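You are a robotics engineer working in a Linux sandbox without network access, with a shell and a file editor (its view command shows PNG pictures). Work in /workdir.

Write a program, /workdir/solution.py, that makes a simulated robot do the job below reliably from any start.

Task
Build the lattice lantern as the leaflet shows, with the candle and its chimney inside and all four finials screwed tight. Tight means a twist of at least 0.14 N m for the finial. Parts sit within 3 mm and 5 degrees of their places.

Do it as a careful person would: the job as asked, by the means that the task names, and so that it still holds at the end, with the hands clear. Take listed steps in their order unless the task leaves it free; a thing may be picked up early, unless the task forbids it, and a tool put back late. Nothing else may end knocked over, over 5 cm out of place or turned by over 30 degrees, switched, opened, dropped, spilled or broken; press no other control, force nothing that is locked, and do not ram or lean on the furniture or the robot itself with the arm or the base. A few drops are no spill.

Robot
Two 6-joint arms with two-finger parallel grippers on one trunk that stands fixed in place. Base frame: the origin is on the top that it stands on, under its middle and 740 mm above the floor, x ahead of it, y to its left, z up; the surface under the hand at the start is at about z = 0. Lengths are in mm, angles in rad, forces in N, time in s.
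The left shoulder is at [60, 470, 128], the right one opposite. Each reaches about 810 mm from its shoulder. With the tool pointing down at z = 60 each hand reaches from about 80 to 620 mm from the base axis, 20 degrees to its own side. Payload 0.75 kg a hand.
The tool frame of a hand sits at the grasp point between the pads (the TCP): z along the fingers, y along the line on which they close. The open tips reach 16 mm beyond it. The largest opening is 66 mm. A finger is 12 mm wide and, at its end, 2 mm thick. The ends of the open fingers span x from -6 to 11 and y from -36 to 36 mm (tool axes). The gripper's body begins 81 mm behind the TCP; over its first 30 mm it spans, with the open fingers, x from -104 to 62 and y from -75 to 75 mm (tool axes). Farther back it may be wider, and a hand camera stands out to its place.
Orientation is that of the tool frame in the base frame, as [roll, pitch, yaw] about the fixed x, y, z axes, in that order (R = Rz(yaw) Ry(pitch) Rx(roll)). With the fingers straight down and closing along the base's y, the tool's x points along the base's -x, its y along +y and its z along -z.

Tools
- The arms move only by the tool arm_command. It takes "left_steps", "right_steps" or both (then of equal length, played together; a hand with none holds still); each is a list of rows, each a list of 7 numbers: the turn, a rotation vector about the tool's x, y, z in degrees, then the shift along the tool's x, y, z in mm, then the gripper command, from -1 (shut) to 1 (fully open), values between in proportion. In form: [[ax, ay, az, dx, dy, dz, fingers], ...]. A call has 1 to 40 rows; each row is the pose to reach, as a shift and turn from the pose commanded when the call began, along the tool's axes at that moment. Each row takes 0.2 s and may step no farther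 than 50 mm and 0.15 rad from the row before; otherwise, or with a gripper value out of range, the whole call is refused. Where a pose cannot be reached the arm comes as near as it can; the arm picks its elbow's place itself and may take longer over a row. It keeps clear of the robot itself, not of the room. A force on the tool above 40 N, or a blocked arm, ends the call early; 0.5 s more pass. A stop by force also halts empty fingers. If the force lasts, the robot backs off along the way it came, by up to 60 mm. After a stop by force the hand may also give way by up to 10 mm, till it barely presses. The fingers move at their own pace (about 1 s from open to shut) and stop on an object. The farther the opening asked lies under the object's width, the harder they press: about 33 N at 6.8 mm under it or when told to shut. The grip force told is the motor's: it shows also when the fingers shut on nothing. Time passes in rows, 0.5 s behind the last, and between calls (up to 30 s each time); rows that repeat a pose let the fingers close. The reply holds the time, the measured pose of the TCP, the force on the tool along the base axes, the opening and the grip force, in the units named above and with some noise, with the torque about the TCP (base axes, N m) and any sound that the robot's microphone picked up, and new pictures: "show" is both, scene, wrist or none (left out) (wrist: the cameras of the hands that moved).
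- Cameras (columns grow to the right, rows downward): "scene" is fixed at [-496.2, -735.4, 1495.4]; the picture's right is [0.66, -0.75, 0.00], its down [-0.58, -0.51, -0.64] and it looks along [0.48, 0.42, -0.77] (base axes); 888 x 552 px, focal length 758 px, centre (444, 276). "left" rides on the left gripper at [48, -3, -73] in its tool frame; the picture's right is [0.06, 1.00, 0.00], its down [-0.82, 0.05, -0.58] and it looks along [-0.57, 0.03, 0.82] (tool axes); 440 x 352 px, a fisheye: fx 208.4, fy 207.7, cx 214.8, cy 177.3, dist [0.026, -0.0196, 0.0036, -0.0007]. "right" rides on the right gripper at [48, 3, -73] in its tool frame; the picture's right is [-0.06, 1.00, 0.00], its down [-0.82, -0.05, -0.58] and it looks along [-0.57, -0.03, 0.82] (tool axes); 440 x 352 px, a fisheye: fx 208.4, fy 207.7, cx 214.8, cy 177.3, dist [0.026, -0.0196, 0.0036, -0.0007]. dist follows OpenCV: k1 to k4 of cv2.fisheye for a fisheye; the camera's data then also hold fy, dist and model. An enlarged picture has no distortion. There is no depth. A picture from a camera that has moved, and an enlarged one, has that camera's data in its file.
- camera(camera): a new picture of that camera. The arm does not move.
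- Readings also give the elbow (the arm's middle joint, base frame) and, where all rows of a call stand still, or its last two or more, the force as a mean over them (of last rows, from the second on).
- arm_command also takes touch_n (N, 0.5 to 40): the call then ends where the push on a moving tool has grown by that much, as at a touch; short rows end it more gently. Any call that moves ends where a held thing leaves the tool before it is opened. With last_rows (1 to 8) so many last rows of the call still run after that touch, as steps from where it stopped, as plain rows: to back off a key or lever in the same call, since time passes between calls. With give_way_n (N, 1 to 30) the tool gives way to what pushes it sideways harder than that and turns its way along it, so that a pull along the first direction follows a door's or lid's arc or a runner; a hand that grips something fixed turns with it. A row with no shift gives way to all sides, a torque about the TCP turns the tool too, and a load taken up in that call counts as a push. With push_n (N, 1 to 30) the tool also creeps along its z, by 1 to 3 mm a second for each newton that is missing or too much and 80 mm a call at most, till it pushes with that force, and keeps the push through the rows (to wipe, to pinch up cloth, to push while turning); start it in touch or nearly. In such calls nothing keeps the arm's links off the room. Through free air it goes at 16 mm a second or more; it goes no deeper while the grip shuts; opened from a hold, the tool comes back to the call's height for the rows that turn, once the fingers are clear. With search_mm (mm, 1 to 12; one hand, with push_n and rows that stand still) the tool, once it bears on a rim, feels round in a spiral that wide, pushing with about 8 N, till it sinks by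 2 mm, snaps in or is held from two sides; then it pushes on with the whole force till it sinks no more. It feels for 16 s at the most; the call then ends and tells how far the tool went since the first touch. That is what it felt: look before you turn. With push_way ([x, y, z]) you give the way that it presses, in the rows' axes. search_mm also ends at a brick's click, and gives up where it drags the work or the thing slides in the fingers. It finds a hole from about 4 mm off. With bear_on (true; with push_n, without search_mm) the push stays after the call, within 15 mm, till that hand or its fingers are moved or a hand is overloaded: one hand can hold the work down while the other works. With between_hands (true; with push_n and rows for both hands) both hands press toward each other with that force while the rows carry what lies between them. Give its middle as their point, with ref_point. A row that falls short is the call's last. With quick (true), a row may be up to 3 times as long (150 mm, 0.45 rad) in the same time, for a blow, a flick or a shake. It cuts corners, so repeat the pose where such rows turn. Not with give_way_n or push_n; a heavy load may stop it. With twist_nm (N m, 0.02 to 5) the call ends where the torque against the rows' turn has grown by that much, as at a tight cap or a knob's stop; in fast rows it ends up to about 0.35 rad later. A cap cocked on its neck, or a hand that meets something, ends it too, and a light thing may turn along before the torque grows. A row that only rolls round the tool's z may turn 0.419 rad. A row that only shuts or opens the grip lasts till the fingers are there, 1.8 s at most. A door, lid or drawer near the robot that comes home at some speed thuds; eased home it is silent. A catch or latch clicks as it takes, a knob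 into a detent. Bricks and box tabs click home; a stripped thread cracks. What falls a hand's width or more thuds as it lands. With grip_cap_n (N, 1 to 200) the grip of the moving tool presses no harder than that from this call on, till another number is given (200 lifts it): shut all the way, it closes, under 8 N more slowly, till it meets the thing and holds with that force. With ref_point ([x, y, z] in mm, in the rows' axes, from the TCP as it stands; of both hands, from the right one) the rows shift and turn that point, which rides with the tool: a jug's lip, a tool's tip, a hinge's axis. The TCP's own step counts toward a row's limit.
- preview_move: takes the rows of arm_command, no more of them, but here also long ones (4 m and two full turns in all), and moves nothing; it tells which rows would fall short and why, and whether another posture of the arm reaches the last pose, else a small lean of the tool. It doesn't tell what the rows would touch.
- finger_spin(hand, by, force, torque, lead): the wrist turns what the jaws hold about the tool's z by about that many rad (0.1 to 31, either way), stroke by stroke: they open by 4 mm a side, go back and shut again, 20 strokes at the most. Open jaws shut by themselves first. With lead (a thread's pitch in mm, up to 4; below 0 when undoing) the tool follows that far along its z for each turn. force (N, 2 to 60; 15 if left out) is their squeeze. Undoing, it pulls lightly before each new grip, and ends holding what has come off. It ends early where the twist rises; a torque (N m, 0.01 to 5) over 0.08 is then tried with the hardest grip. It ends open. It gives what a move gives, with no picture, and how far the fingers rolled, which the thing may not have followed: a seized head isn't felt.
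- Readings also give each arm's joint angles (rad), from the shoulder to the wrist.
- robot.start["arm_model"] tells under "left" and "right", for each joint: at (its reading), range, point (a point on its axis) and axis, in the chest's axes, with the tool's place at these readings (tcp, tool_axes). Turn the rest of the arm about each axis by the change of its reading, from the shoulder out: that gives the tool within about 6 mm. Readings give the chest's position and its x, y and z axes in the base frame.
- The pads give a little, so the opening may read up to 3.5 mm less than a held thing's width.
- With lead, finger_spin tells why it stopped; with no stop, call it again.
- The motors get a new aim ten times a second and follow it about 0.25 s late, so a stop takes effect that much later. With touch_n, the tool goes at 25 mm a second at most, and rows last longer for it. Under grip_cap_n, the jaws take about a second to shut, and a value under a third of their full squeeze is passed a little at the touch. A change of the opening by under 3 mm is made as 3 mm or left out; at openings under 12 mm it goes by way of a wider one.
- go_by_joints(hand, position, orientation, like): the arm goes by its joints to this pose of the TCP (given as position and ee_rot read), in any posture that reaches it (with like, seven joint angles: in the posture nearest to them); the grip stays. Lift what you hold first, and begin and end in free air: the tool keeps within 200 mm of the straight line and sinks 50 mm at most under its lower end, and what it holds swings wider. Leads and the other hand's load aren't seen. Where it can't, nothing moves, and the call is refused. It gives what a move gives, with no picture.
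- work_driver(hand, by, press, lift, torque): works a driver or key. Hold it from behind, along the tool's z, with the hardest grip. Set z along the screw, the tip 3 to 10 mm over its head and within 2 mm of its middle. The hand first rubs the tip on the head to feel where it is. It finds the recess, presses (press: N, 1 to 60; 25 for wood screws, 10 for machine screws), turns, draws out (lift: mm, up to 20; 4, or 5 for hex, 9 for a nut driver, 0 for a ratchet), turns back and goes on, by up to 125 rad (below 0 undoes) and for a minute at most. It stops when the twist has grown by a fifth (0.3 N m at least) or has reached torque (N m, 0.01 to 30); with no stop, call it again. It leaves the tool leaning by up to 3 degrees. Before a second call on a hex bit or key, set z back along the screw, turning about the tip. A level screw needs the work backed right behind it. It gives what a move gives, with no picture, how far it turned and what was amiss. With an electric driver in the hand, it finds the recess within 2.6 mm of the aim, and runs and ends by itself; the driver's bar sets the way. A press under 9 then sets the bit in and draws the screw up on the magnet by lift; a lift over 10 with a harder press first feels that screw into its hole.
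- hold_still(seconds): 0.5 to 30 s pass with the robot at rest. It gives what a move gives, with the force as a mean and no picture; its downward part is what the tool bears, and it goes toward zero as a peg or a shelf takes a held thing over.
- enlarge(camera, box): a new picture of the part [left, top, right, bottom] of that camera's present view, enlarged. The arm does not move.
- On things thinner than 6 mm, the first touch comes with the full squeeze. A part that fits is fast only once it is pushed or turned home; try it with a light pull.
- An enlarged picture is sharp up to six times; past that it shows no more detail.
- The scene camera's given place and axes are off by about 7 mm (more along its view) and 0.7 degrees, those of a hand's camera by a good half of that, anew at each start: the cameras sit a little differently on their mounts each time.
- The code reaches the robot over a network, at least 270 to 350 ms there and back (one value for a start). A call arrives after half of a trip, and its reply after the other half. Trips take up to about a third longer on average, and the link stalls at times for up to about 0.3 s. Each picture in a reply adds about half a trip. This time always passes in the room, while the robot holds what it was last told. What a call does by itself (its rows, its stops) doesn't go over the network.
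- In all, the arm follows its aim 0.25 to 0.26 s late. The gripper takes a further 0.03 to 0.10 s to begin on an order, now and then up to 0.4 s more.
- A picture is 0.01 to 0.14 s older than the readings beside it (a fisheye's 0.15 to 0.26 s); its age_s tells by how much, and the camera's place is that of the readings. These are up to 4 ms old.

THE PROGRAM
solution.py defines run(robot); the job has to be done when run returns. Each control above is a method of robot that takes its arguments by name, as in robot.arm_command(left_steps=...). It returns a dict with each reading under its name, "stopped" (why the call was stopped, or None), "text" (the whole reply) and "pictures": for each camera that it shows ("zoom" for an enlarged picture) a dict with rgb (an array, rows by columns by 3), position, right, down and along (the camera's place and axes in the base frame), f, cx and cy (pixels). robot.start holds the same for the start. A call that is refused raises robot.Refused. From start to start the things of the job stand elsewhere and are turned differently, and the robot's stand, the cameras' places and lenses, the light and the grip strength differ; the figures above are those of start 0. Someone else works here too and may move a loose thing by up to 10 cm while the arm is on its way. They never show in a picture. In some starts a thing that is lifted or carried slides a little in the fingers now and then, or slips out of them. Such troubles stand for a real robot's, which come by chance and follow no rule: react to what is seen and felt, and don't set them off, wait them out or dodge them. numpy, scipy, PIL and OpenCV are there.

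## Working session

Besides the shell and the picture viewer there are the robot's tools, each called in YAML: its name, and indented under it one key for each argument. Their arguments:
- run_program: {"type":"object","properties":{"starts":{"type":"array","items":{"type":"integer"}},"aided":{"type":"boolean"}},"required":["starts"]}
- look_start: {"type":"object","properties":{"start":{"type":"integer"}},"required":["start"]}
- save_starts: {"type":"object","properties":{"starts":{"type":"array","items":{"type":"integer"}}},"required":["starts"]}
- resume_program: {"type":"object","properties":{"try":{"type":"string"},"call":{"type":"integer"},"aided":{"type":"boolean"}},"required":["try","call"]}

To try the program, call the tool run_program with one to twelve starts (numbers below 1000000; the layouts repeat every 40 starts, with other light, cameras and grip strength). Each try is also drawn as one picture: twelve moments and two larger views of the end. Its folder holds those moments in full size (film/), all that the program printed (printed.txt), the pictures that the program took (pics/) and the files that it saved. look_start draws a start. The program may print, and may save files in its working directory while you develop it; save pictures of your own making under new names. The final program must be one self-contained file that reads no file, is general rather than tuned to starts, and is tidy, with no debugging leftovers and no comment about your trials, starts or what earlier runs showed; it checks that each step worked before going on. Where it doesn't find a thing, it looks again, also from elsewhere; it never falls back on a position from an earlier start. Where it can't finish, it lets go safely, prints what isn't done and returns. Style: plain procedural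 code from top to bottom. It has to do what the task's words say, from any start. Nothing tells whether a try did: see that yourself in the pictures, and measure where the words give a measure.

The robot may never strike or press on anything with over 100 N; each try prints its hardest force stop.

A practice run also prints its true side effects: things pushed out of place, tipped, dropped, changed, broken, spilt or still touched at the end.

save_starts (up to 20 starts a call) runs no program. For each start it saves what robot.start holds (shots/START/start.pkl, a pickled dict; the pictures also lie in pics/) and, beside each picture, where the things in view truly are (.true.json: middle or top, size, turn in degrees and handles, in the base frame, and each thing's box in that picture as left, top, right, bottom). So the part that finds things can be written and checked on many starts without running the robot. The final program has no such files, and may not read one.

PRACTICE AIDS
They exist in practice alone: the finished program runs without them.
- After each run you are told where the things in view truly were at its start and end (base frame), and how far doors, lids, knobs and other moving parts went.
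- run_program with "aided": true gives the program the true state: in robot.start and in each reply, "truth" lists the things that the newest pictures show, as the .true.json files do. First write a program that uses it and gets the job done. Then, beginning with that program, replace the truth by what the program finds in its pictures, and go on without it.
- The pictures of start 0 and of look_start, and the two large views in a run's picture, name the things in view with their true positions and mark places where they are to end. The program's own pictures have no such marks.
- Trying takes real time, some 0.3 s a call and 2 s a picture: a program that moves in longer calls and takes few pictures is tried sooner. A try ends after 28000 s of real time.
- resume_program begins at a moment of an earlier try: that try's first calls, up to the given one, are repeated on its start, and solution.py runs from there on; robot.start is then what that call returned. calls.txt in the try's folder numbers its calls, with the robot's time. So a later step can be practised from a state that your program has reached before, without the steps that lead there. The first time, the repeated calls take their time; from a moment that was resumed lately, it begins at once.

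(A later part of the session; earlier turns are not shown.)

```bash
cd /workdir; ls; ls src tools runs; cat lib0.py
```

```text
lib0.py
pics
runs
shots
solution.py
src
start0
tools
runs:
003_start1
004_start1
005_start1
006_start1
007_start0
007_start2
008_start2
009_start16
009_start19

src:
a_math.py
b_shapes.py
c_vision.py

tools:
cam.py
dev.py
geo_base.py
geo_parts.py
mont.py
sysid.py
truths.py
import time, json, pickle
import numpy as np
from scipy.spatial.transform import Rotation as Rot
S = {}
LOG = []
def note(r, tag=''):
    if 'left_position' in r:
        S['last'] = r
    LOG.append({k: (v if k != 'pictures' else {c: {a: b for a, b in p.items() if a != 'rgb'} for c, p in v.items()}) for k, v in r.items()} | {'tag': tag, 'cmd': {h: (S[h]['p'].copy(), S[h]['R'].copy()) for h in ('left', 'right')}})
    return r
def read(h):
    r = S['last']
    return np.array(r[h + '_position'], float), Rot.from_euler('xyz', r[h + '_ee_rot']).as_matrix()
def down(yaw=0, tilt=0, roll=0):
    return Rot.from_euler('z', yaw, degrees=True).as_matrix() @ np.diag([-1., 1, -1]) @ Rot.from_euler('yx', [-tilt, roll], degrees=True).as_matrix()
def init(robot):
    S['robot'] = robot; S['last'] = robot.start
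    for h in ('left', 'right'):
        p, R = read(h)
        S[h] = {'p': p, 'R': down(), 'g': 1.0}
    note(robot.start, 'start')
def move(h, p=None, R=None, g=None, step=30, hold=0, show='none', tag='', **kw):
    c = S[h]
    p = c['p'] if p is None else np.array(p, float); R = c['R'] if R is None else R
    g = c['g'] if g is None else g
    d = c['R'].T @ (p - c['p']); w = Rot.from_matrix(c['R'].T @ R).as_rotvec()
    n = int(max(1, np.ceil(np.linalg.norm(d) / step), np.ceil(np.linalg.norm(w) / 0.13)))
    rows = [[*np.degrees(w * k / n), *(d * k / n), g] for k in list(range(1, n + 1)) + [n] * hold]
    r = S['robot'].arm_command(**{h + '_steps': [[float(x) for x in row] for row in rows]}, show=show, **kw)
    c['p'], c['R'], c['g'] = p, R, g
    note(r, tag)
    q, Q = read(h)
    print(tag or np.round(p), *np.round(q - p, 1), '|', *np.round(np.degrees(Rot.from_matrix(Q @ R.T).as_rotvec()), 1), '|', *np.round(r[h + '_ft_force']).astype(int), r['stopped'] or '', [v for k,v in r.items() if 'reach' in k] or '')
    if r['stopped']: c['p'], c['R'] = q, Q
    return r
def zoom(cam, box, tag=''):
    return note(S['robot'].enlarge(camera=cam, box=[float(x) for x in box]), tag)['pictures']['zoom']
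def scene_zoom(P, k=6):
    c = S['robot'].start['pictures']['scene']; d = np.array(P) - c['position']
    u = c['cx'] + c['f'] * d @ c['right'] / (d @ c['along']); v = c['cy'] + c['f'] * d @ c['down'] / (d @ c['along'])
    return zoom('scene', [max(0, u - 444 / k), max(0, v - 276 / k), min(888, u + 444 / k), min(552, v + 276 / k)])
def save():
    pickle.dump(LOG, open('log.pkl', 'wb'))
def rx(a): c,s=np.cos(a),np.sin(a); return np.array([[1,0,0],[0,c,-s],[0,s,c]])
def ry(a): c,s=np.cos(a),np.sin(a); return np.array([[c,0,s],[0,1,0],[-s,0,c]])
def rz(a): c,s=np.cos(a),np.sin(a); return np.array([[c,-s,0],[s,c,0],[0,0,1]])
SH={'left':np.array([60,470,128.]),'right':np.array([60,-470,128.])}
R0=np.array([[0,0,1],[0,1,0],[-1,0,0.]])
UP,FORE,HAND,OFF=305.9,300.,199.8,0.196
def canon(h,q):
    s=-1 if h=='left' else 1
    return np.array([s*q[0],q[1],q[3],s*q[4],q[5],s*q[6]])
def fk(h,t):
    A=rz(t[0]); e=SH[h]+A@ry(t[1]+OFF)@[0,0,UP]
    B=A@ry(t[1]+t[2]-np.pi/2); w=e+B@[FORE,0,0]
    C=B@rx(t[3])@ry(t[4])@rx(t[5])
    return w+C@[HAND,0,0], C@R0
def ik(h,p,R):
    w=np.array(p)-R[:,2]*HAND-SH[h]; az=np.arctan2(w[1],w[0]); r=np.hypot(w[0],w[1]); d=np.linalg.norm(w)
    c=(d*d-UP*UP-FORE*FORE)/(2*UP*FORE)
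    if c>1: return None
    b=np.arccos(c); q1=np.arctan2(r,w[2])-np.arctan2(FORE*np.sin(b),UP+FORE*c)-OFF; q3=b+OFF
    M=(rz(az)@ry(q1+q3-np.pi/2)).T@R@R0.T
    return np.array([az,q1,q3,np.arctan2(M[1,0],-M[2,0]),np.arccos(np.clip(M[0,0],-1,1)),np.arctan2(M[0,1],M[0,2])])
def fish_px(c,P):
    d=np.array(P,float)-c['position']; q=np.array([d@c['right'],d@c['down'],d@c['along']])
    r=np.hypot(q[0],q[1]); t=np.arctan2(r,q[2]); k=c['dist']; td=t*(1+k[0]*t**2+k[1]*t**4+k[2]*t**6+k[3]*t**8)
    return np.array([c['cx']+c['f']*td*q[0]/r,c['cy']+c['fy']*td*q[1]/r])
def play(h, poses, g=None, tag='', **kw):
    c=S[h]; g=c['g'] if g is None else g
    while poses:
        part,poses=poses[:20],poses[20:]
        rows=[[*np.degrees(Rot.from_matrix(c['R'].T@R).as_rotvec()),*(c['R'].T@(p-c['p'])),g] for p,R in part]
        r=S['robot'].arm_command(**{h+'_steps':[[float(x) for x in row] for row in rows]},**kw)
        c['p'],c['R']=part[-1]; c['g']=g
        note(r,tag)
        if r['stopped'] or any('reach' in k for k in r):
            print('STOP',r['stopped'],[v for k,v in r.items() if 'reach' in k]); c['p'],c['R']=read(h); break
    return r
def jmove(h,t1,hold=0,**kw):
    t0=ik(h,S[h]['p'],S[h]['R']); n=1
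    while True:
        P=[fk(h,t0+(t1-t0)*k/n) for k in range(n+1)]
        if all(np.linalg.norm(a[0]-b[0])<40 and Rot.from_matrix(a[1].T@b[1]).magnitude()<0.14 for a,b in zip(P,P[1:])): break
        n+=1
    return play(h,P[1:]+[P[-1]]*hold,**kw)
```

```bash
cd /workdir; cat src/a_math.py src/b_shapes.py src/c_vision.py
```

```text
import cv2
import numpy as np
from scipy.optimize import least_squares
from scipy.spatial import ConvexHull
from scipy.spatial.transform import Rotation

UP = np.array([0.0, 0.0, 1.0])
HANDS = ("left", "right")
SIDE = {"left": 1, "right": -1}
OTHER = {"left": "right", "right": "left"}
CORNERS = ((1, 1), (-1, 1), (-1, -1), (1, -1))


# ---------------------------------------------------------------- poses (4 x 4 matrices, mm and rad)

def unit(v):
    v = np.asarray(v, float)
    return v / (np.linalg.norm(v, axis=-1, keepdims=True) + 1e-12)


def length(v):
    return np.linalg.norm(v, axis=-1)


def pose(place=(0, 0, 0), axes=None):
    T = np.eye(4)
    T[:3, 3] = place
    if axes is not None:
        T[:3, :3] = axes
    return T


def shift(x=0.0, y=0.0, z=0.0):
    return pose((x, y, z))


def turn(x=0.0, y=0.0, z=0.0):
    return pose(axes=cv2.Rodrigues(np.array([x, y, z], float))[0])


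def inverse(T):
    return pose(-T[:3, 3] @ T[:3, :3], T[:3, :3].T)


def apply(T, points):
    return np.asarray(points, float) @ T[:3, :3].T + T[:3, 3]


def nudged(T, step):
    """T shifted by step[:3] and turned about its own origin by step[3:], both along the base axes."""
    return pose(T[:3, 3] + step[:3], turn(*step[3:])[:3, :3] @ T[:3, :3])


def difference(A, B):
    """The step that nudges B to A."""
    return np.r_[A[:3, 3] - B[:3, 3], Rotation.from_matrix(A[:3, :3] @ B[:3, :3].T).as_rotvec()]


def yaw_of(T):
    return np.arctan2(T[1, 0] - T[0, 1], T[0, 0] + T[1, 1])


def lean_of(T):
    return np.arccos(np.clip(T[2, 2], -1, 1))


# ---------------------------------------------------------------- shapes of the parts and of the robot

def block(x0, x1, y0, y1, z0, z1):
    return [(x, y, z) for x in (x0, x1) for y in (y0, y1) for z in (z0, z1)]


def drum(radius, z0, z1, x=0.0, y=0.0, sides=12):
    angles = np.arange(sides) * 2 * np.pi / sides
    return [(x + radius * np.cos(a), y + radius * np.sin(a), z) for a in angles for z in (z0, z1)]


def square(half, z, x=0.0, y=0.0):
    return [(x + a * half, y + b * half, z) for a, b in CORNERS]


def outline(points):
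    return list(zip(points, points[1:] + points[:1]))


def lathe(profile, x=0.0, y=0.0):
    """The cones of a turned shape, from its (radius, height) pairs."""
    return [(x, y, *a, *b) for a, b in zip(profile, profile[1:])]


def along(a, b, spacing):
    count = max(1, round(length(np.subtract(b, a)) / spacing))
    return np.asarray(a) + np.outer((np.arange(count) + 0.5) / count, np.subtract(b, a))


def solid(corners):
    """A convex solid: its planes, points along its edges and a sphere round it."""
    corners = np.array(corners, float)
    hull = ConvexHull(corners)
    points = [corners]
    for face, triangle in enumerate(hull.simplices):
        for k, neighbour in enumerate(hull.neighbors[face]):
            if face < neighbour and hull.equations[face, :3] @ hull.equations[neighbour, :3] < 0.999:
                points.append(along(*corners[np.delete(triangle, k)], 8))
    middle = (corners.min(0) + corners.max(0)) / 2
    return {"planes": np.unique(hull.equations.round(5), axis=0), "points": np.vstack(points), "middle": middle,
            "radius": length(corners - middle).max(), "corners": corners}


def shape(solids, lines=(), rings=(), cones=(), spacing=3.0):
    """Solids for hiding and clearance; straight edges, circles (x, y, z, radius) and cones to look for."""
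    points, ways = [np.zeros((0, 3))], [np.zeros((0, 3))]
    for a, b in lines:
        points.append(along(a, b, spacing))
        ways.append(np.tile(unit(np.subtract(b, a)), (len(points[-1]), 1)))
    for x, y, z, radius in rings:
        angles = np.linspace(0, 2 * np.pi, max(12, round(2 * np.pi * radius / spacing)), endpoint=False)
        points.append(np.c_[x + radius * np.cos(angles), y + radius * np.sin(angles), z + 0 * angles])
        ways.append(np.c_[-np.sin(angles), np.cos(angles), 0 * angles])
    return {"solids": [solid(s) for s in solids], "corners": np.vstack(solids), "points": np.vstack(points),
            "ways": np.vstack(ways), "cones": cones, "spacing": spacing}


# ---------------------------------------------------------------- pictures and the fitting of shapes to them

def camera_pose(picture):
    axes = np.array([picture["right"], picture["down"], picture["along"]], float).T
    return pose(picture["position"], Rotation.from_matrix(axes).as_matrix())


def make_view(picture, T):
    """A picture without distortion, ready for the search for edges; T is where its camera is believed to be."""
    rgb = cv2.GaussianBlur(np.asarray(picture["rgb"], np.float32), (0, 0), 0.7)
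    return {"T": T, "f": picture["f"], "centre": np.array([picture["cx"], picture["cy"]]) - 0.5, "rgb": rgb,
            "dx": cv2.Sobel(rgb, -1, 1, 0, scale=0.125), "dy": cv2.Sobel(rgb, -1, 0, 1, scale=0.125), "robot": []}


def project(view, points):
    local = apply(inverse(view["T"]), points)
    return view["centre"] + view["f"] * local[..., :2] / np.maximum(local[..., 2:], 1.0)


def rays(view, pixels):
    flat = (np.asarray(pixels, float) - view["centre"]) / view["f"]
    return unit(np.concatenate([flat, np.ones_like(flat[..., :1])], -1) @ view["T"][:3, :3].T)


def inside(view, pixels, margin=3):
    return np.all((pixels > margin) & (pixels < np.array(view["rgb"].shape[1::-1]) - 1 - margin), -1)


def sample(image, pixels):
    pixels = pixels.astype(np.float32)
    return cv2.remap(image, pixels[..., 0], pixels[..., 1], cv2.INTER_LINEAR, borderMode=cv2.BORDER_CONSTANT)


def contour(thing, eye):
    """Points on the edges and on the outline of a thing as seen from eye, with the direction of the edge at each."""
    form = SHAPES[thing["kind"]]
    ex, ey, ez = apply(inverse(thing["T"]), eye)
    points, ways = [form["points"]], [form["ways"]]
    for x, y, r0, z0, r1, z1 in form["cones"]:
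        cosine = (r0 + (r1 - r0) / (z1 - z0) * (ez - z0)) / (np.hypot(ex - x, ey - y) + 1e-6)
        for sign in (-1, 1) if abs(cosine) < 0.95 else ():
            angle = np.arctan2(ey - y, ex - x) + sign * np.arccos(cosine)
            a, b = [np.array([x + r * np.cos(angle), y + r * np.sin(angle), z]) for r, z in ((r0, z0), (r1, z1))]
            points.append(along(a, b, form["spacing"]))
            ways.append(np.tile(unit(b - a), (len(points[-1]), 1)))
    return apply(thing["T"], np.vstack(points)), np.vstack(ways) @ thing["T"][:3, :3].T


def hidden(eye, points, things):
    """Which of the points the things hide from eye."""
    covered = np.zeros(len(points), bool)
    for thing in things:
        back = inverse(thing["T"])
        start = apply(back, eye)
        sight = apply(back, points) - start
        ways = unit(sight)
        for body in SHAPES[thing["kind"]]["solids"]:
            to_middle = body["middle"] - start
            near = np.flatnonzero(~covered & (to_middle @ to_middle - (ways @ to_middle) ** 2 < body["radius"] ** 2))
            if len(near):
                outside = body["planes"] @ np.r_[start, 1] + thing.get("shrink", 0.5)
                slope = sight[near] @ body["planes"][:, :3].T
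                crossing = -outside / np.where(np.abs(slope) < 1e-9, 1e-9, slope)
                enter = np.where(slope < 0, crossing, 0.03).max(1)
                leave = np.where(slope >= 0, crossing, 1).min(1)
                covered[near] = np.maximum(enter, 0.03) < np.minimum(leave, 1)
    return covered


def find_edges(view, thing, things, reach):
    """Look across the thing's visible contour, reach mm either way, for the strongest edges that run along it."""
    eye = view["T"][:3, 3]
    points, ways = contour(thing, eye)
    pixels = project(view, points)
    local = apply(inverse(view["T"]), points)
    keep = inside(view, pixels) & (local[:, 2] > 15) & (np.abs(np.sum(unit(points - eye) * ways, 1)) < 0.99)
    keep[keep] = ~hidden(eye, points[keep], things + view["robot"])
    if keep.sum() < 4:
        return None
    points, ways, pixels, local = points[keep], ways[keep], pixels[keep], local[keep]
    stride = project(view, points + 0.1 * ways) - pixels
    tangent = unit(stride)
    normal = tangent[:, ::-1] * (1, -1)
    slope = np.c_[normal, -np.sum(normal * local[:, :2], 1) / local[:, 2]] * view["f"] / local[:, 2:]
    scale = length(slope)
    span = int(np.clip(reach * np.percentile(scale, 80), 4, 70))
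    strip = pixels[:, None] + np.arange(-span, span + 1)[:, None] * normal[:, None]
    dx, dy = [sum(sample(view[d], strip + k * tangent[:, None]) for k in (-2, 0, 2)) / 3 for d in ("dx", "dy")]
    across = length(dx * normal[:, None, :1] + dy * normal[:, None, 1:])
    clean = np.maximum(across - 1.5 * length(dx * tangent[:, None, :1] + dy * tangent[:, None, 1:]) - 0.7, 0)
    strength = clean / (clean + 2.5 + 0.04 * sample(view["rgb"], strip).mean(2))
    before, here, after = across[:, :-2], across[:, 1:-1], across[:, 2:]
    strength = strength[:, 1:-1] * ((here > before) & (here >= after))
    offset = np.arange(1 - span, span) + np.clip((after - before) / (2 * np.abs(2 * here - before - after) + 1e-6), -1, 1)
    best = np.argsort(-strength, 1)[:, :6]
    return {"view": view, "thing": thing, "points": points, "slope": slope @ view["T"][:3, :3].T, "scale": scale,
            "offset": np.take_along_axis(offset, best, 1), "strength": np.take_along_axis(strength, best, 1),
            "weight": np.minimum(1, length(stride) * 10 * SHAPES[thing["kind"]]["spacing"] / 4)}


def freedom(members, spread, about=None, axes=None):
    """Things or views that may move as one: by about spread (three shifts, three turns), round the point about."""
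    basis = np.kron(np.eye(2), np.eye(3) if axes is None else axes) * np.array(spread, float)
    basis = basis[:, np.flatnonzero(spread)]
    return {"members": members, "basis": basis, "moved": np.zeros(basis.shape[1]),
            "about": np.array(members[0]["T"][:3, 3] if about is None else about, float)}


def edge_slopes(edges, free):
    """How far, in pixels, each contour point goes across its edge for each of the free motions."""
    sign = sum((member is edges["thing"]) - (member is edges["view"]) for member in free["members"])
    return sign * np.c_[edges["slope"], np.cross(edges["points"] - free["about"], edges["slope"])] @ free["basis"]


def match(steps, slopes, offset, strength, blur):
    """For each trial step and contour point: how well an edge matches it, and where that edge is."""
    score = strength * np.exp(-0.5 * ((offset - (steps @ slopes.T)[..., None]) / blur[:, None]) ** 2)
    return score.max(2), offset[np.arange(len(offset)), score.argmax(2)]


def fit(views, targets, things, frees, reaches=(6, 2.5, 1.5)):
    """Move what is free till the targets' contours lie on edges in the views. Gives the share that does, 0 to 1."""
    things = things + [t for t in targets if not any(t is other for other in things)]
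    random = np.random.default_rng(0)
    for stage, reach in enumerate(reaches):
        found = [e for e in (find_edges(v, t, things, reach) for v in views for t in targets) if e]
        if not found:
            return 0.0
        offset, strength, weight, scale = [np.concatenate([e[key] for e in found])
                                           for key in ("offset", "strength", "weight", "scale")]
        slopes = np.vstack([np.hstack([edge_slopes(e, free) for free in frees]) for e in found])
        moved = np.concatenate([free["moved"] for free in frees])
        sharp = np.hypot(0.7, 0.25 * scale)
        steps = np.zeros((1, len(moved)))
        if stage == 0 and reach > 3:
            few = slice(None, None, 1 + len(weight) // 300)
            trials = random.normal(size=(1200, len(moved))) * random.uniform(0.4, 1.3, (1200, 1))
            blur = np.hypot(sharp, 0.1 * reach * scale)[few]
            scores = match(trials, slopes[few], offset[few], strength[few], blur)[0] @ weight[few]
            steps = np.vstack([steps, trials[np.argsort(-scores)[:24]]])
        for blur in np.array([0.2, 0.15, 0.1, 0.07, 0.04, 0.02, 0, 0]) * reach:
            score, goal = match(steps, slopes, offset, strength, np.hypot(sharp, blur * scale))
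            pull = slopes.T * (score * weight / (2 * np.hypot(sharp, blur * scale)) ** 2)[:, None]
            stiffness = pull @ slopes + np.eye(len(moved))
            steps = np.linalg.solve(stiffness, pull @ goal[..., None] - moved[:, None])[..., 0]
        score = match(steps, slopes, offset, strength, 1.3 * sharp)[0] * weight
        best = np.argmax(score.sum(1) / weight.sum() - 0.002 * length(steps + moved) ** 2)
        doubt, first = np.linalg.inv(stiffness[best]), 0
        for free in frees:
            own = slice(first, first + len(free["moved"]))
            step = free["basis"] @ steps[best, own]
            motion = nudged(pose(free["about"]), step) @ pose(-free["about"])
            for member in free["members"]:
                for part in [member] + member.get("own", []):
                    part["T"] = motion @ part["T"]
            free.update(moved=free["moved"] + steps[best, own], about=free["about"] + step[:3],
                        doubt=np.sqrt(np.diag(free["basis"] @ doubt[own, own] @ free["basis"].T)))
            first = own.stop
    for item in views + targets:
        mine = np.concatenate([[item is e["view"] or item is e["thing"]] * len(e["weight"]) for e in found])
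        item["seen"] = weight[mine].sum()
        item["support"] = score[best, mine].sum() / (item["seen"] + 3)
    return score[best].sum() / (weight.sum() + 3)
```

```bash
cd /workdir; cat tools/dev.py tools/geo_base.py tools/geo_parts.py tools/cam.py tools/mont.py tools/truths.py
```

```text
import sys,glob,json,pickle,time
sys.path.insert(0,'/workdir/tools')
from cam import loadpic
def overlay(view,targets,things=(),scale=1,col=(0,255,0)):
    im=cv2.resize(np.clip(view['rgb'],0,255).astype(np.uint8),None,fx=scale,fy=scale,interpolation=cv2.INTER_CUBIC)
    eye=view['T'][:3,3]
    for t in targets:
        P,_=contour(t,eye)
        if not len(P): continue
        P=P[~hidden(eye,P,list(things)+list(targets)+view['robot'])]
        P=P[apply(inverse(view['T']),P)[:,2]>10]
        for u,v in (project(view,P)+.5)*scale-.5:
            if abs(u)<5000 and abs(v)<5000: cv2.circle(im,(int(u*16),int(v*16)),10,col,-1,cv2.LINE_AA,4)
    return im
def sheet(ims,cols,name='/tmp/m.png',labels=None):
    h=max(i.shape[0] for i in ims);w=max(i.shape[1] for i in ims)
    W=np.zeros((h*((len(ims)+cols-1)//cols),w*cols,3),np.uint8)
    for k,i in enumerate(ims):
        W[h*(k//cols):h*(k//cols)+i.shape[0],w*(k%cols):w*(k%cols)+i.shape[1]]=i
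        if labels: cv2.putText(W,str(labels[k]),(w*(k%cols)+3,h*(k//cols)+14),0,.5,(0,80,255),2)
    cv2.imwrite(name,W[...,::-1])
np.set_printoptions(suppress=True,linewidth=200,precision=2)
for f in ('src/a_math.py','src/b_shapes.py','src/c_vision.py','tools/dev.py'): exec(open('/workdir/'+f).read())
def base(hw=75,top=18,pk=11.7,rr=2.5,tip=161,ri=27,ro=32,rz=19):
    return shape([block(-hw,hw,-hw,hw,0,top)]+[drum(rr,14,tip,52*a,52*b,6) for a,b in CORNERS],
      outline(square(hw,top))+[l for a,b in CORNERS for l in outline(square(pk,top,52*a,52*b))],
      [(0,0,rz,ri),(0,0,rz,ro)]+[(52*a,52*b,tip,1.6) for a,b in CORNERS],
      [c for a,b in CORNERS for c in lathe([(rr,20),(rr,tip-2)],52*a,52*b)])
SHAPES={'base':base()}
if __name__=='__main__':
  V=[]
  for run,B in (('007_start2',(325,10,12)),('007_start0',(375,10,12))):
    for f in sorted(glob.glob(f'/workdir/runs/{run}/pics/*zoom.png')):
        c=loadpic(f); v=make_view(c,camera_pose(c)); b={'kind':'base','T':pose(B)}
        t=time.time()
        fr=freedom([v],[6,6,6,.035,.035,.035]); s=fit([v],[b],[],[fr],(30,8,3,1.5))
        s=fit([v],[b],[],[fr],(7,3,1.5))
        v['b']=b; v['file']=f; v['given']=camera_pose(c); V.append(v)
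    print([round(float(v['support']),2) for v in V[-45:]],time.time()-t)
  sheet([overlay(v,[v['b']]) for v in V[1:9]],4)
  pickle.dump([{k:v[k] for k in ('T','file','given','support','b')} for v in V],open('/tmp/basefits.pkl','wb'))
__name__='x'
exec(open('/workdir/tools/geo_base.py').read())
def post(h=11,g=3.2,c=6,b=3.2):
    m=(h+g)/2;k=(h-g)/2
    return shape([block(a*g,a*h,e*g,e*h,0,125) for a,e in CORNERS]+[block(-c,c,-c,c,0,125)],
      [l for a,e in CORNERS for l in outline(square(k,125,a*m,e*m))]+outline(square(b,125))+[((a*c,-g,125),(a*c,g,125)) for a in (-1,1)]+[((-g,a*c,125),(g,a*c,125)) for a in (-1,1)]+
      [((a*x,e*y,85),(a*x,e*y,125)) for a,e in CORNERS for x,y in ((h,h),(h,g),(g,h))],spacing=1)
def panel(w=45.5,t=2.5,bar=8):
    return shape([block(-w,w,-t,t,0,118)],[l for y in (-t,t) for l in outline([(-w,y,0),(w,y,0),(w,y,118),(-w,y,118)])+outline([(-w+bar,y,bar),(w-bar,y,bar),(w-bar,y,118-bar),(-w+bar,y,118-bar)])],spacing=2)
def cup(ro=30,ri=27,r2=19,r3=16.5,z2=13):
    return shape([drum(29,0,4)],[],[(0,0,18,ro),(0,0,18,ri),(0,0,z2,r2),(0,0,z2,r3),(0,0,0,30)],lathe([(30,0),(30,18)]),2)
def chimney(ro=26,ri=24):
    return shape([drum(2,0,4)],[],[(0,0,105,ro),(0,0,105,ri),(0,0,0,ro)],lathe([(26,0),(26,105)]),2)
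def frame(op=35,hr=3.2,hp=52,hw=67):
    return shape([block(-hw,hw,op,hw,0,12),block(-hw,hw,-op,-hw,0,12),block(op,hw,-hw,hw,0,12),block(-op,-hw,-hw,hw,0,12)],outline(square(hw,12))+outline(square(op,12)),[(a*hp,b*hp,12,hr) for a,b in CORNERS],spacing=1.5)
def hood(sp=34,z0=6,z1=30,top=12,r=11,rc=13,zc=49):
    lo,hi=square(40,z0),square(top,z1)
    return shape([lo+hi,drum(r,z1,zc),drum(rc,zc,52),block(-sp,sp,-sp,sp,0,z0)],outline(lo)+list(zip(lo,hi))+outline(square(sp,0))+outline(hi),[(0,0,52,rc),(0,0,zc,rc),(0,0,z1,r)],lathe([(r,z1),(r,zc)]),1.5)
def finial(zf=10,rn=5,zn=14,ra=8,za=21,rb=6,zb=26,rt=1):
    return shape([drum(11,0,zf),drum(rn,zn,zn)+drum(ra,za,za)+drum(rb,zb,zb)+drum(rt,30,30)],[],[(0,0,0,10.8),(0,0,zf,10.8)],lathe([(10.8,0),(10.8,zf)])+lathe([(rn,zn),(ra,za),(rb,zb),(rt,30)]),1)
def lean(yaw,tilt): return turn(z=np.radians(yaw))@turn(y=np.radians(tilt))
def views(run,idx): 
    Z=sorted(glob.glob(f'/workdir/runs/{run}/pics/*zoom.png'))
    return [make_view(loadpic(Z[i]),camera_pose(loadpic(Z[i]))) for i in idx]
SHAPES['base']=base(74.75,18,11.4,2.35,159,30.5,35,21)
W={}
for s,run,idx in ((16,'009_start16',range(13)),(19,'009_start19',range(13)),(1,'003_start1',[6,7,8,9,10])):
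    V=views(run,idx); b={'kind':'base','T':shift(325,10,12)}
    SHAPES['post']=post()
    fr=freedom(V,[15,15,15,.015,.015,.015],about=(325,10,30)); fit(V,[b],[],[fr],(40,8,3)); fit(V,[b],[],[fr],(20,8,3))
    print(s,fit(V,[b]+[{'kind':'post','T':shift(380,y,12)} for y in (160,215,270,325)],[],[fr],(3,2,1.5)))
    W[s]=V
def thing(k,c,R,h): return {'kind':k,'T':pose(c)@R@shift(z=-h/2)}
I=np.eye(4); Z=lambda a: turn(z=np.radians(a))
jobs={'post':[(16,(380,160,75),I,125),(16,(380,215,75),I,125),(19,(380,160,75),I,125),(19,(380,215,75),I,125)],
'panel':[(16,(240,160,71),I,118),(1,(240,160,71),I,118),(19,(240,160,71),I,118)],
'cup':[(16,(162,-138,21),I,18),(19,(208,-150,21),I,18)],
'chimney':[(16,(174,-342,65),I,105),(19,(224,-348,65),I,105)],
'frame':[(16,(360,-170,18),I,12),(19,(360,-170,18),I,12),(1,(401,-168,18),Z(-19),12)],
'hood':[(19,(366,-356,38),Z(141),52),(1,(159,-149,38),Z(-71),52),(16,(344,-383,35),turn(x=.21)@Z(-156),52)],
'finial':[(19,(135,294,15),I,30)]+[(s,c,[lean(y,t) for y in range(0,360,15)],30) for s,c,t in ((19,(216,49,21),102),(19,(435,179,21),102),(16,(157,6,21),102),(16,(215,-219,21),102),(1,(161,79,21),102),(16,(150,69,13),149))]}
import inspect
ims=[]
for k,J in jobs.items():
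    fn=globals()[k]; P={n:p.default for n,p in inspect.signature(fn).parameters.items()}
    SHAPES[k]=fn(); TT=[]
    for s,c,R,h in J:
        best=None
        for r in (R if isinstance(R,list) else [R]):
            t=thing(k,c,r,h); q=fit(W[s],[t],[],[freedom([t],[1.5,1.5,.5,.02,.02,.06],about=c)],(4,2))
            if best is None or q>best[0]: best=(q,t)
        TT.append((s,best[1],c))
    def sc(P,keep=False):
        SHAPES[k]=fn(**P); q=0
        for s,t,c in TT:
            T=t['T']; q+=fit(W[s],[t],[],[freedom([t],[1,1,.2,.01,.01,.03],about=c)],(2,))
            if not keep: t['T']=T
        return q/len(TT)
    for d in (1,.5,.25):
        for n in P:
            xs=P[n]+np.array([-2,-1,0,1,2])*d; xs=xs[xs>0.3]; ys=[sc({**P,n:x}) for x in xs]; P[n]=float(xs[np.argmax(ys)])
        q=sc(P,True)
    print(k,P,round(q,2))
    if k=='finial': print([np.degrees(np.arctan2(t['T'][1,2],t['T'][0,2])).round() for s,t,c in TT])
    for s,t,c in (TT[-1:] if k=='hood' else TT[1:4:2] if k=='finial' else TT[:1]):
        c=np.array(c)+(0,0,55 if k=='post' else 0)
        v=min(W[s],key=lambda v: length(project(v,c)-(444,276))); u=project(v,c); z={'post':2.5,'finial':2.5,'hood':.9,'frame':.8,'chimney':.8}.get(k,1.2)
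        ims.append(cv2.getRectSubPix(overlay(v,[t],scale=z),(440,440),tuple(u*z)))
sheet(ims,4)
import json, numpy as np, cv2
from PIL import Image
from scipy.spatial.transform import Rotation as Rot
def loadpic(path):
    path=path.replace('.png','')
    c=json.load(open(path+'.json'))
    for k in ('position','right','down','along','dist'):
        if k in c: c[k]=np.array(c[k],float)
    c['rgb']=np.array(Image.open(path+'.png').convert('RGB'))
    return c
def axes(c): return np.array([c['right'],c['down'],c['along']]).T
def proj(c,P,x=np.zeros(6)):
    R=Rot.from_rotvec(x[:3]).as_matrix()@axes(c)
    q=(np.array(P,float)-c['position']-x[3:6])@R
    return np.stack([c['cx']+c['f']*q[...,0]/q[...,2],c['cy']+c['f']*q[...,1]/q[...,2]],-1)
import sys
from PIL import Image, ImageDraw
# usage: mont.py cols scale files...
cols=int(sys.argv[1]); sc=float(sys.argv[2]); fs=sys.argv[3:]
ims=[Image.open(f).convert('RGB') for f in fs]
ims=[i.resize((int(i.width*sc),int(i.height*sc)),Image.LANCZOS) for i in ims]
w=max(i.width for i in ims);h=max(i.height for i in ims)
W=Image.new('RGB',(w*cols,h*((len(ims)+cols-1)//cols)))
for k,i in enumerate(ims):
    ImageDraw.Draw(i).text((2,2),fs[k].split('/')[-1],fill=(0,255,0))
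    W.paste(i,(w*(k%cols),h*(k//cols)))
W.save('/tmp/m.png')
import json,glob,sys
def load(s):
    out=[]
    for c in ['scene','left','right']:
        for t in json.load(open(f'/workdir/shots/{s}/pics/000_{c}.true.json'))['things']:
            if not any(o['name']==t['name'] and o.get('centre')==t.get('centre') for o in out): out.append(t)
    return out
if __name__=='__main__':
  for s in map(int,sys.argv[1:]):
    print('---',s)
    T=sorted(load(s),key=lambda t:t['name'])
    last=None
    for t in T:
        if t['name']!=last: print('\n  ' if last else '  ',t['name'],end=': ')
        last=t['name']
        print([int(x) for x in t['centre']],int(t['yaw']),t['tilt'],end=' | ')
    print()
```

View /workdir/start0/pics/000_scene.png

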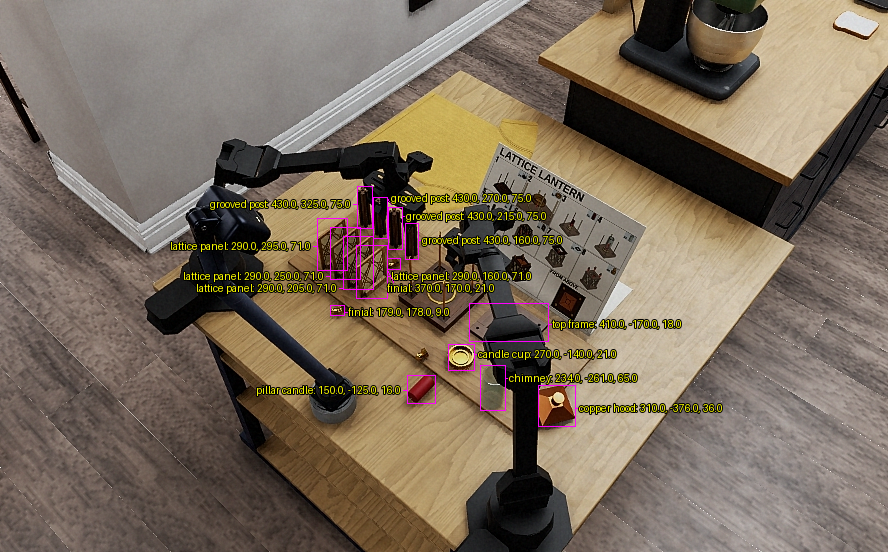

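```bash
cd /workdir; export OMP_NUM_THREADS=1; sed -i 's/drum(r,z1,zc),drum(rc,zc,52)/drum(r,z1,50),drum(rc,49,52)/' tools/geo_parts.py; sed -i "s/^for k,J in jobs.items():/for k,J in [(k,jobs[k]) for k in sys.argv[1:]]:/" tools/geo_parts.py; time python3 tools/geo_parts.py hood finial; ls runs/009_start16/pics | head -50
```

```text
16 0.5978751384710287
19 0.6799040647335574
1 0.6289117434131646
hood {'sp': 35.25, 'z0': 7.75, 'z1': 28.75, 'top': 13.0, 'r': 11.0, 'rc': 12.5, 'zc': 50.5} 0.69
finial {'zf': 9.75, 'rn': 7.0, 'zn': 16.0, 'ra': 8.5, 'za': 19.0, 'rb': 5.75, 'zb': 26.0, 'rt': 0.5} 0.61
[np.float64(-75.0), np.float64(24.0), np.float64(-175.0), np.float64(-134.0), np.float64(142.0), np.float64(-164.0), np.float64(172.0)]
000_left.json
000_left.png
000_right.json
000_right.png
000_scene.json
000_scene.png
004_zoom.json
004_zoom.png
005_zoom.json
005_zoom.png
006_zoom.json
006_zoom.png
007_zoom.json
007_zoom.png
008_zoom.json
008_zoom.png
009_zoom.json
009_zoom.png
010_zoom.json
010_zoom.png
011_zoom.json
011_zoom.png
012_zoom.json
012_zoom.png
013_zoom.json
013_zoom.png
015_zoom.json
015_zoom.png
016_zoom.json
016_zoom.png
017_zoom.json
017_zoom.png
023_zoom.json
023_zoom.png
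024_zoom.json
024_zoom.png
026_zoom.json
026_zoom.png
027_zoom.json
027_zoom.png
031_zoom.json
031_zoom.png
033_zoom.json
033_zoom.png
037_zoom.json
037_zoom.png
038_zoom.json
038_zoom.png
041_zoom.json
041_zoom.png
real	0m15.960s
user	0m15.696s
sys	0m0.276s
```

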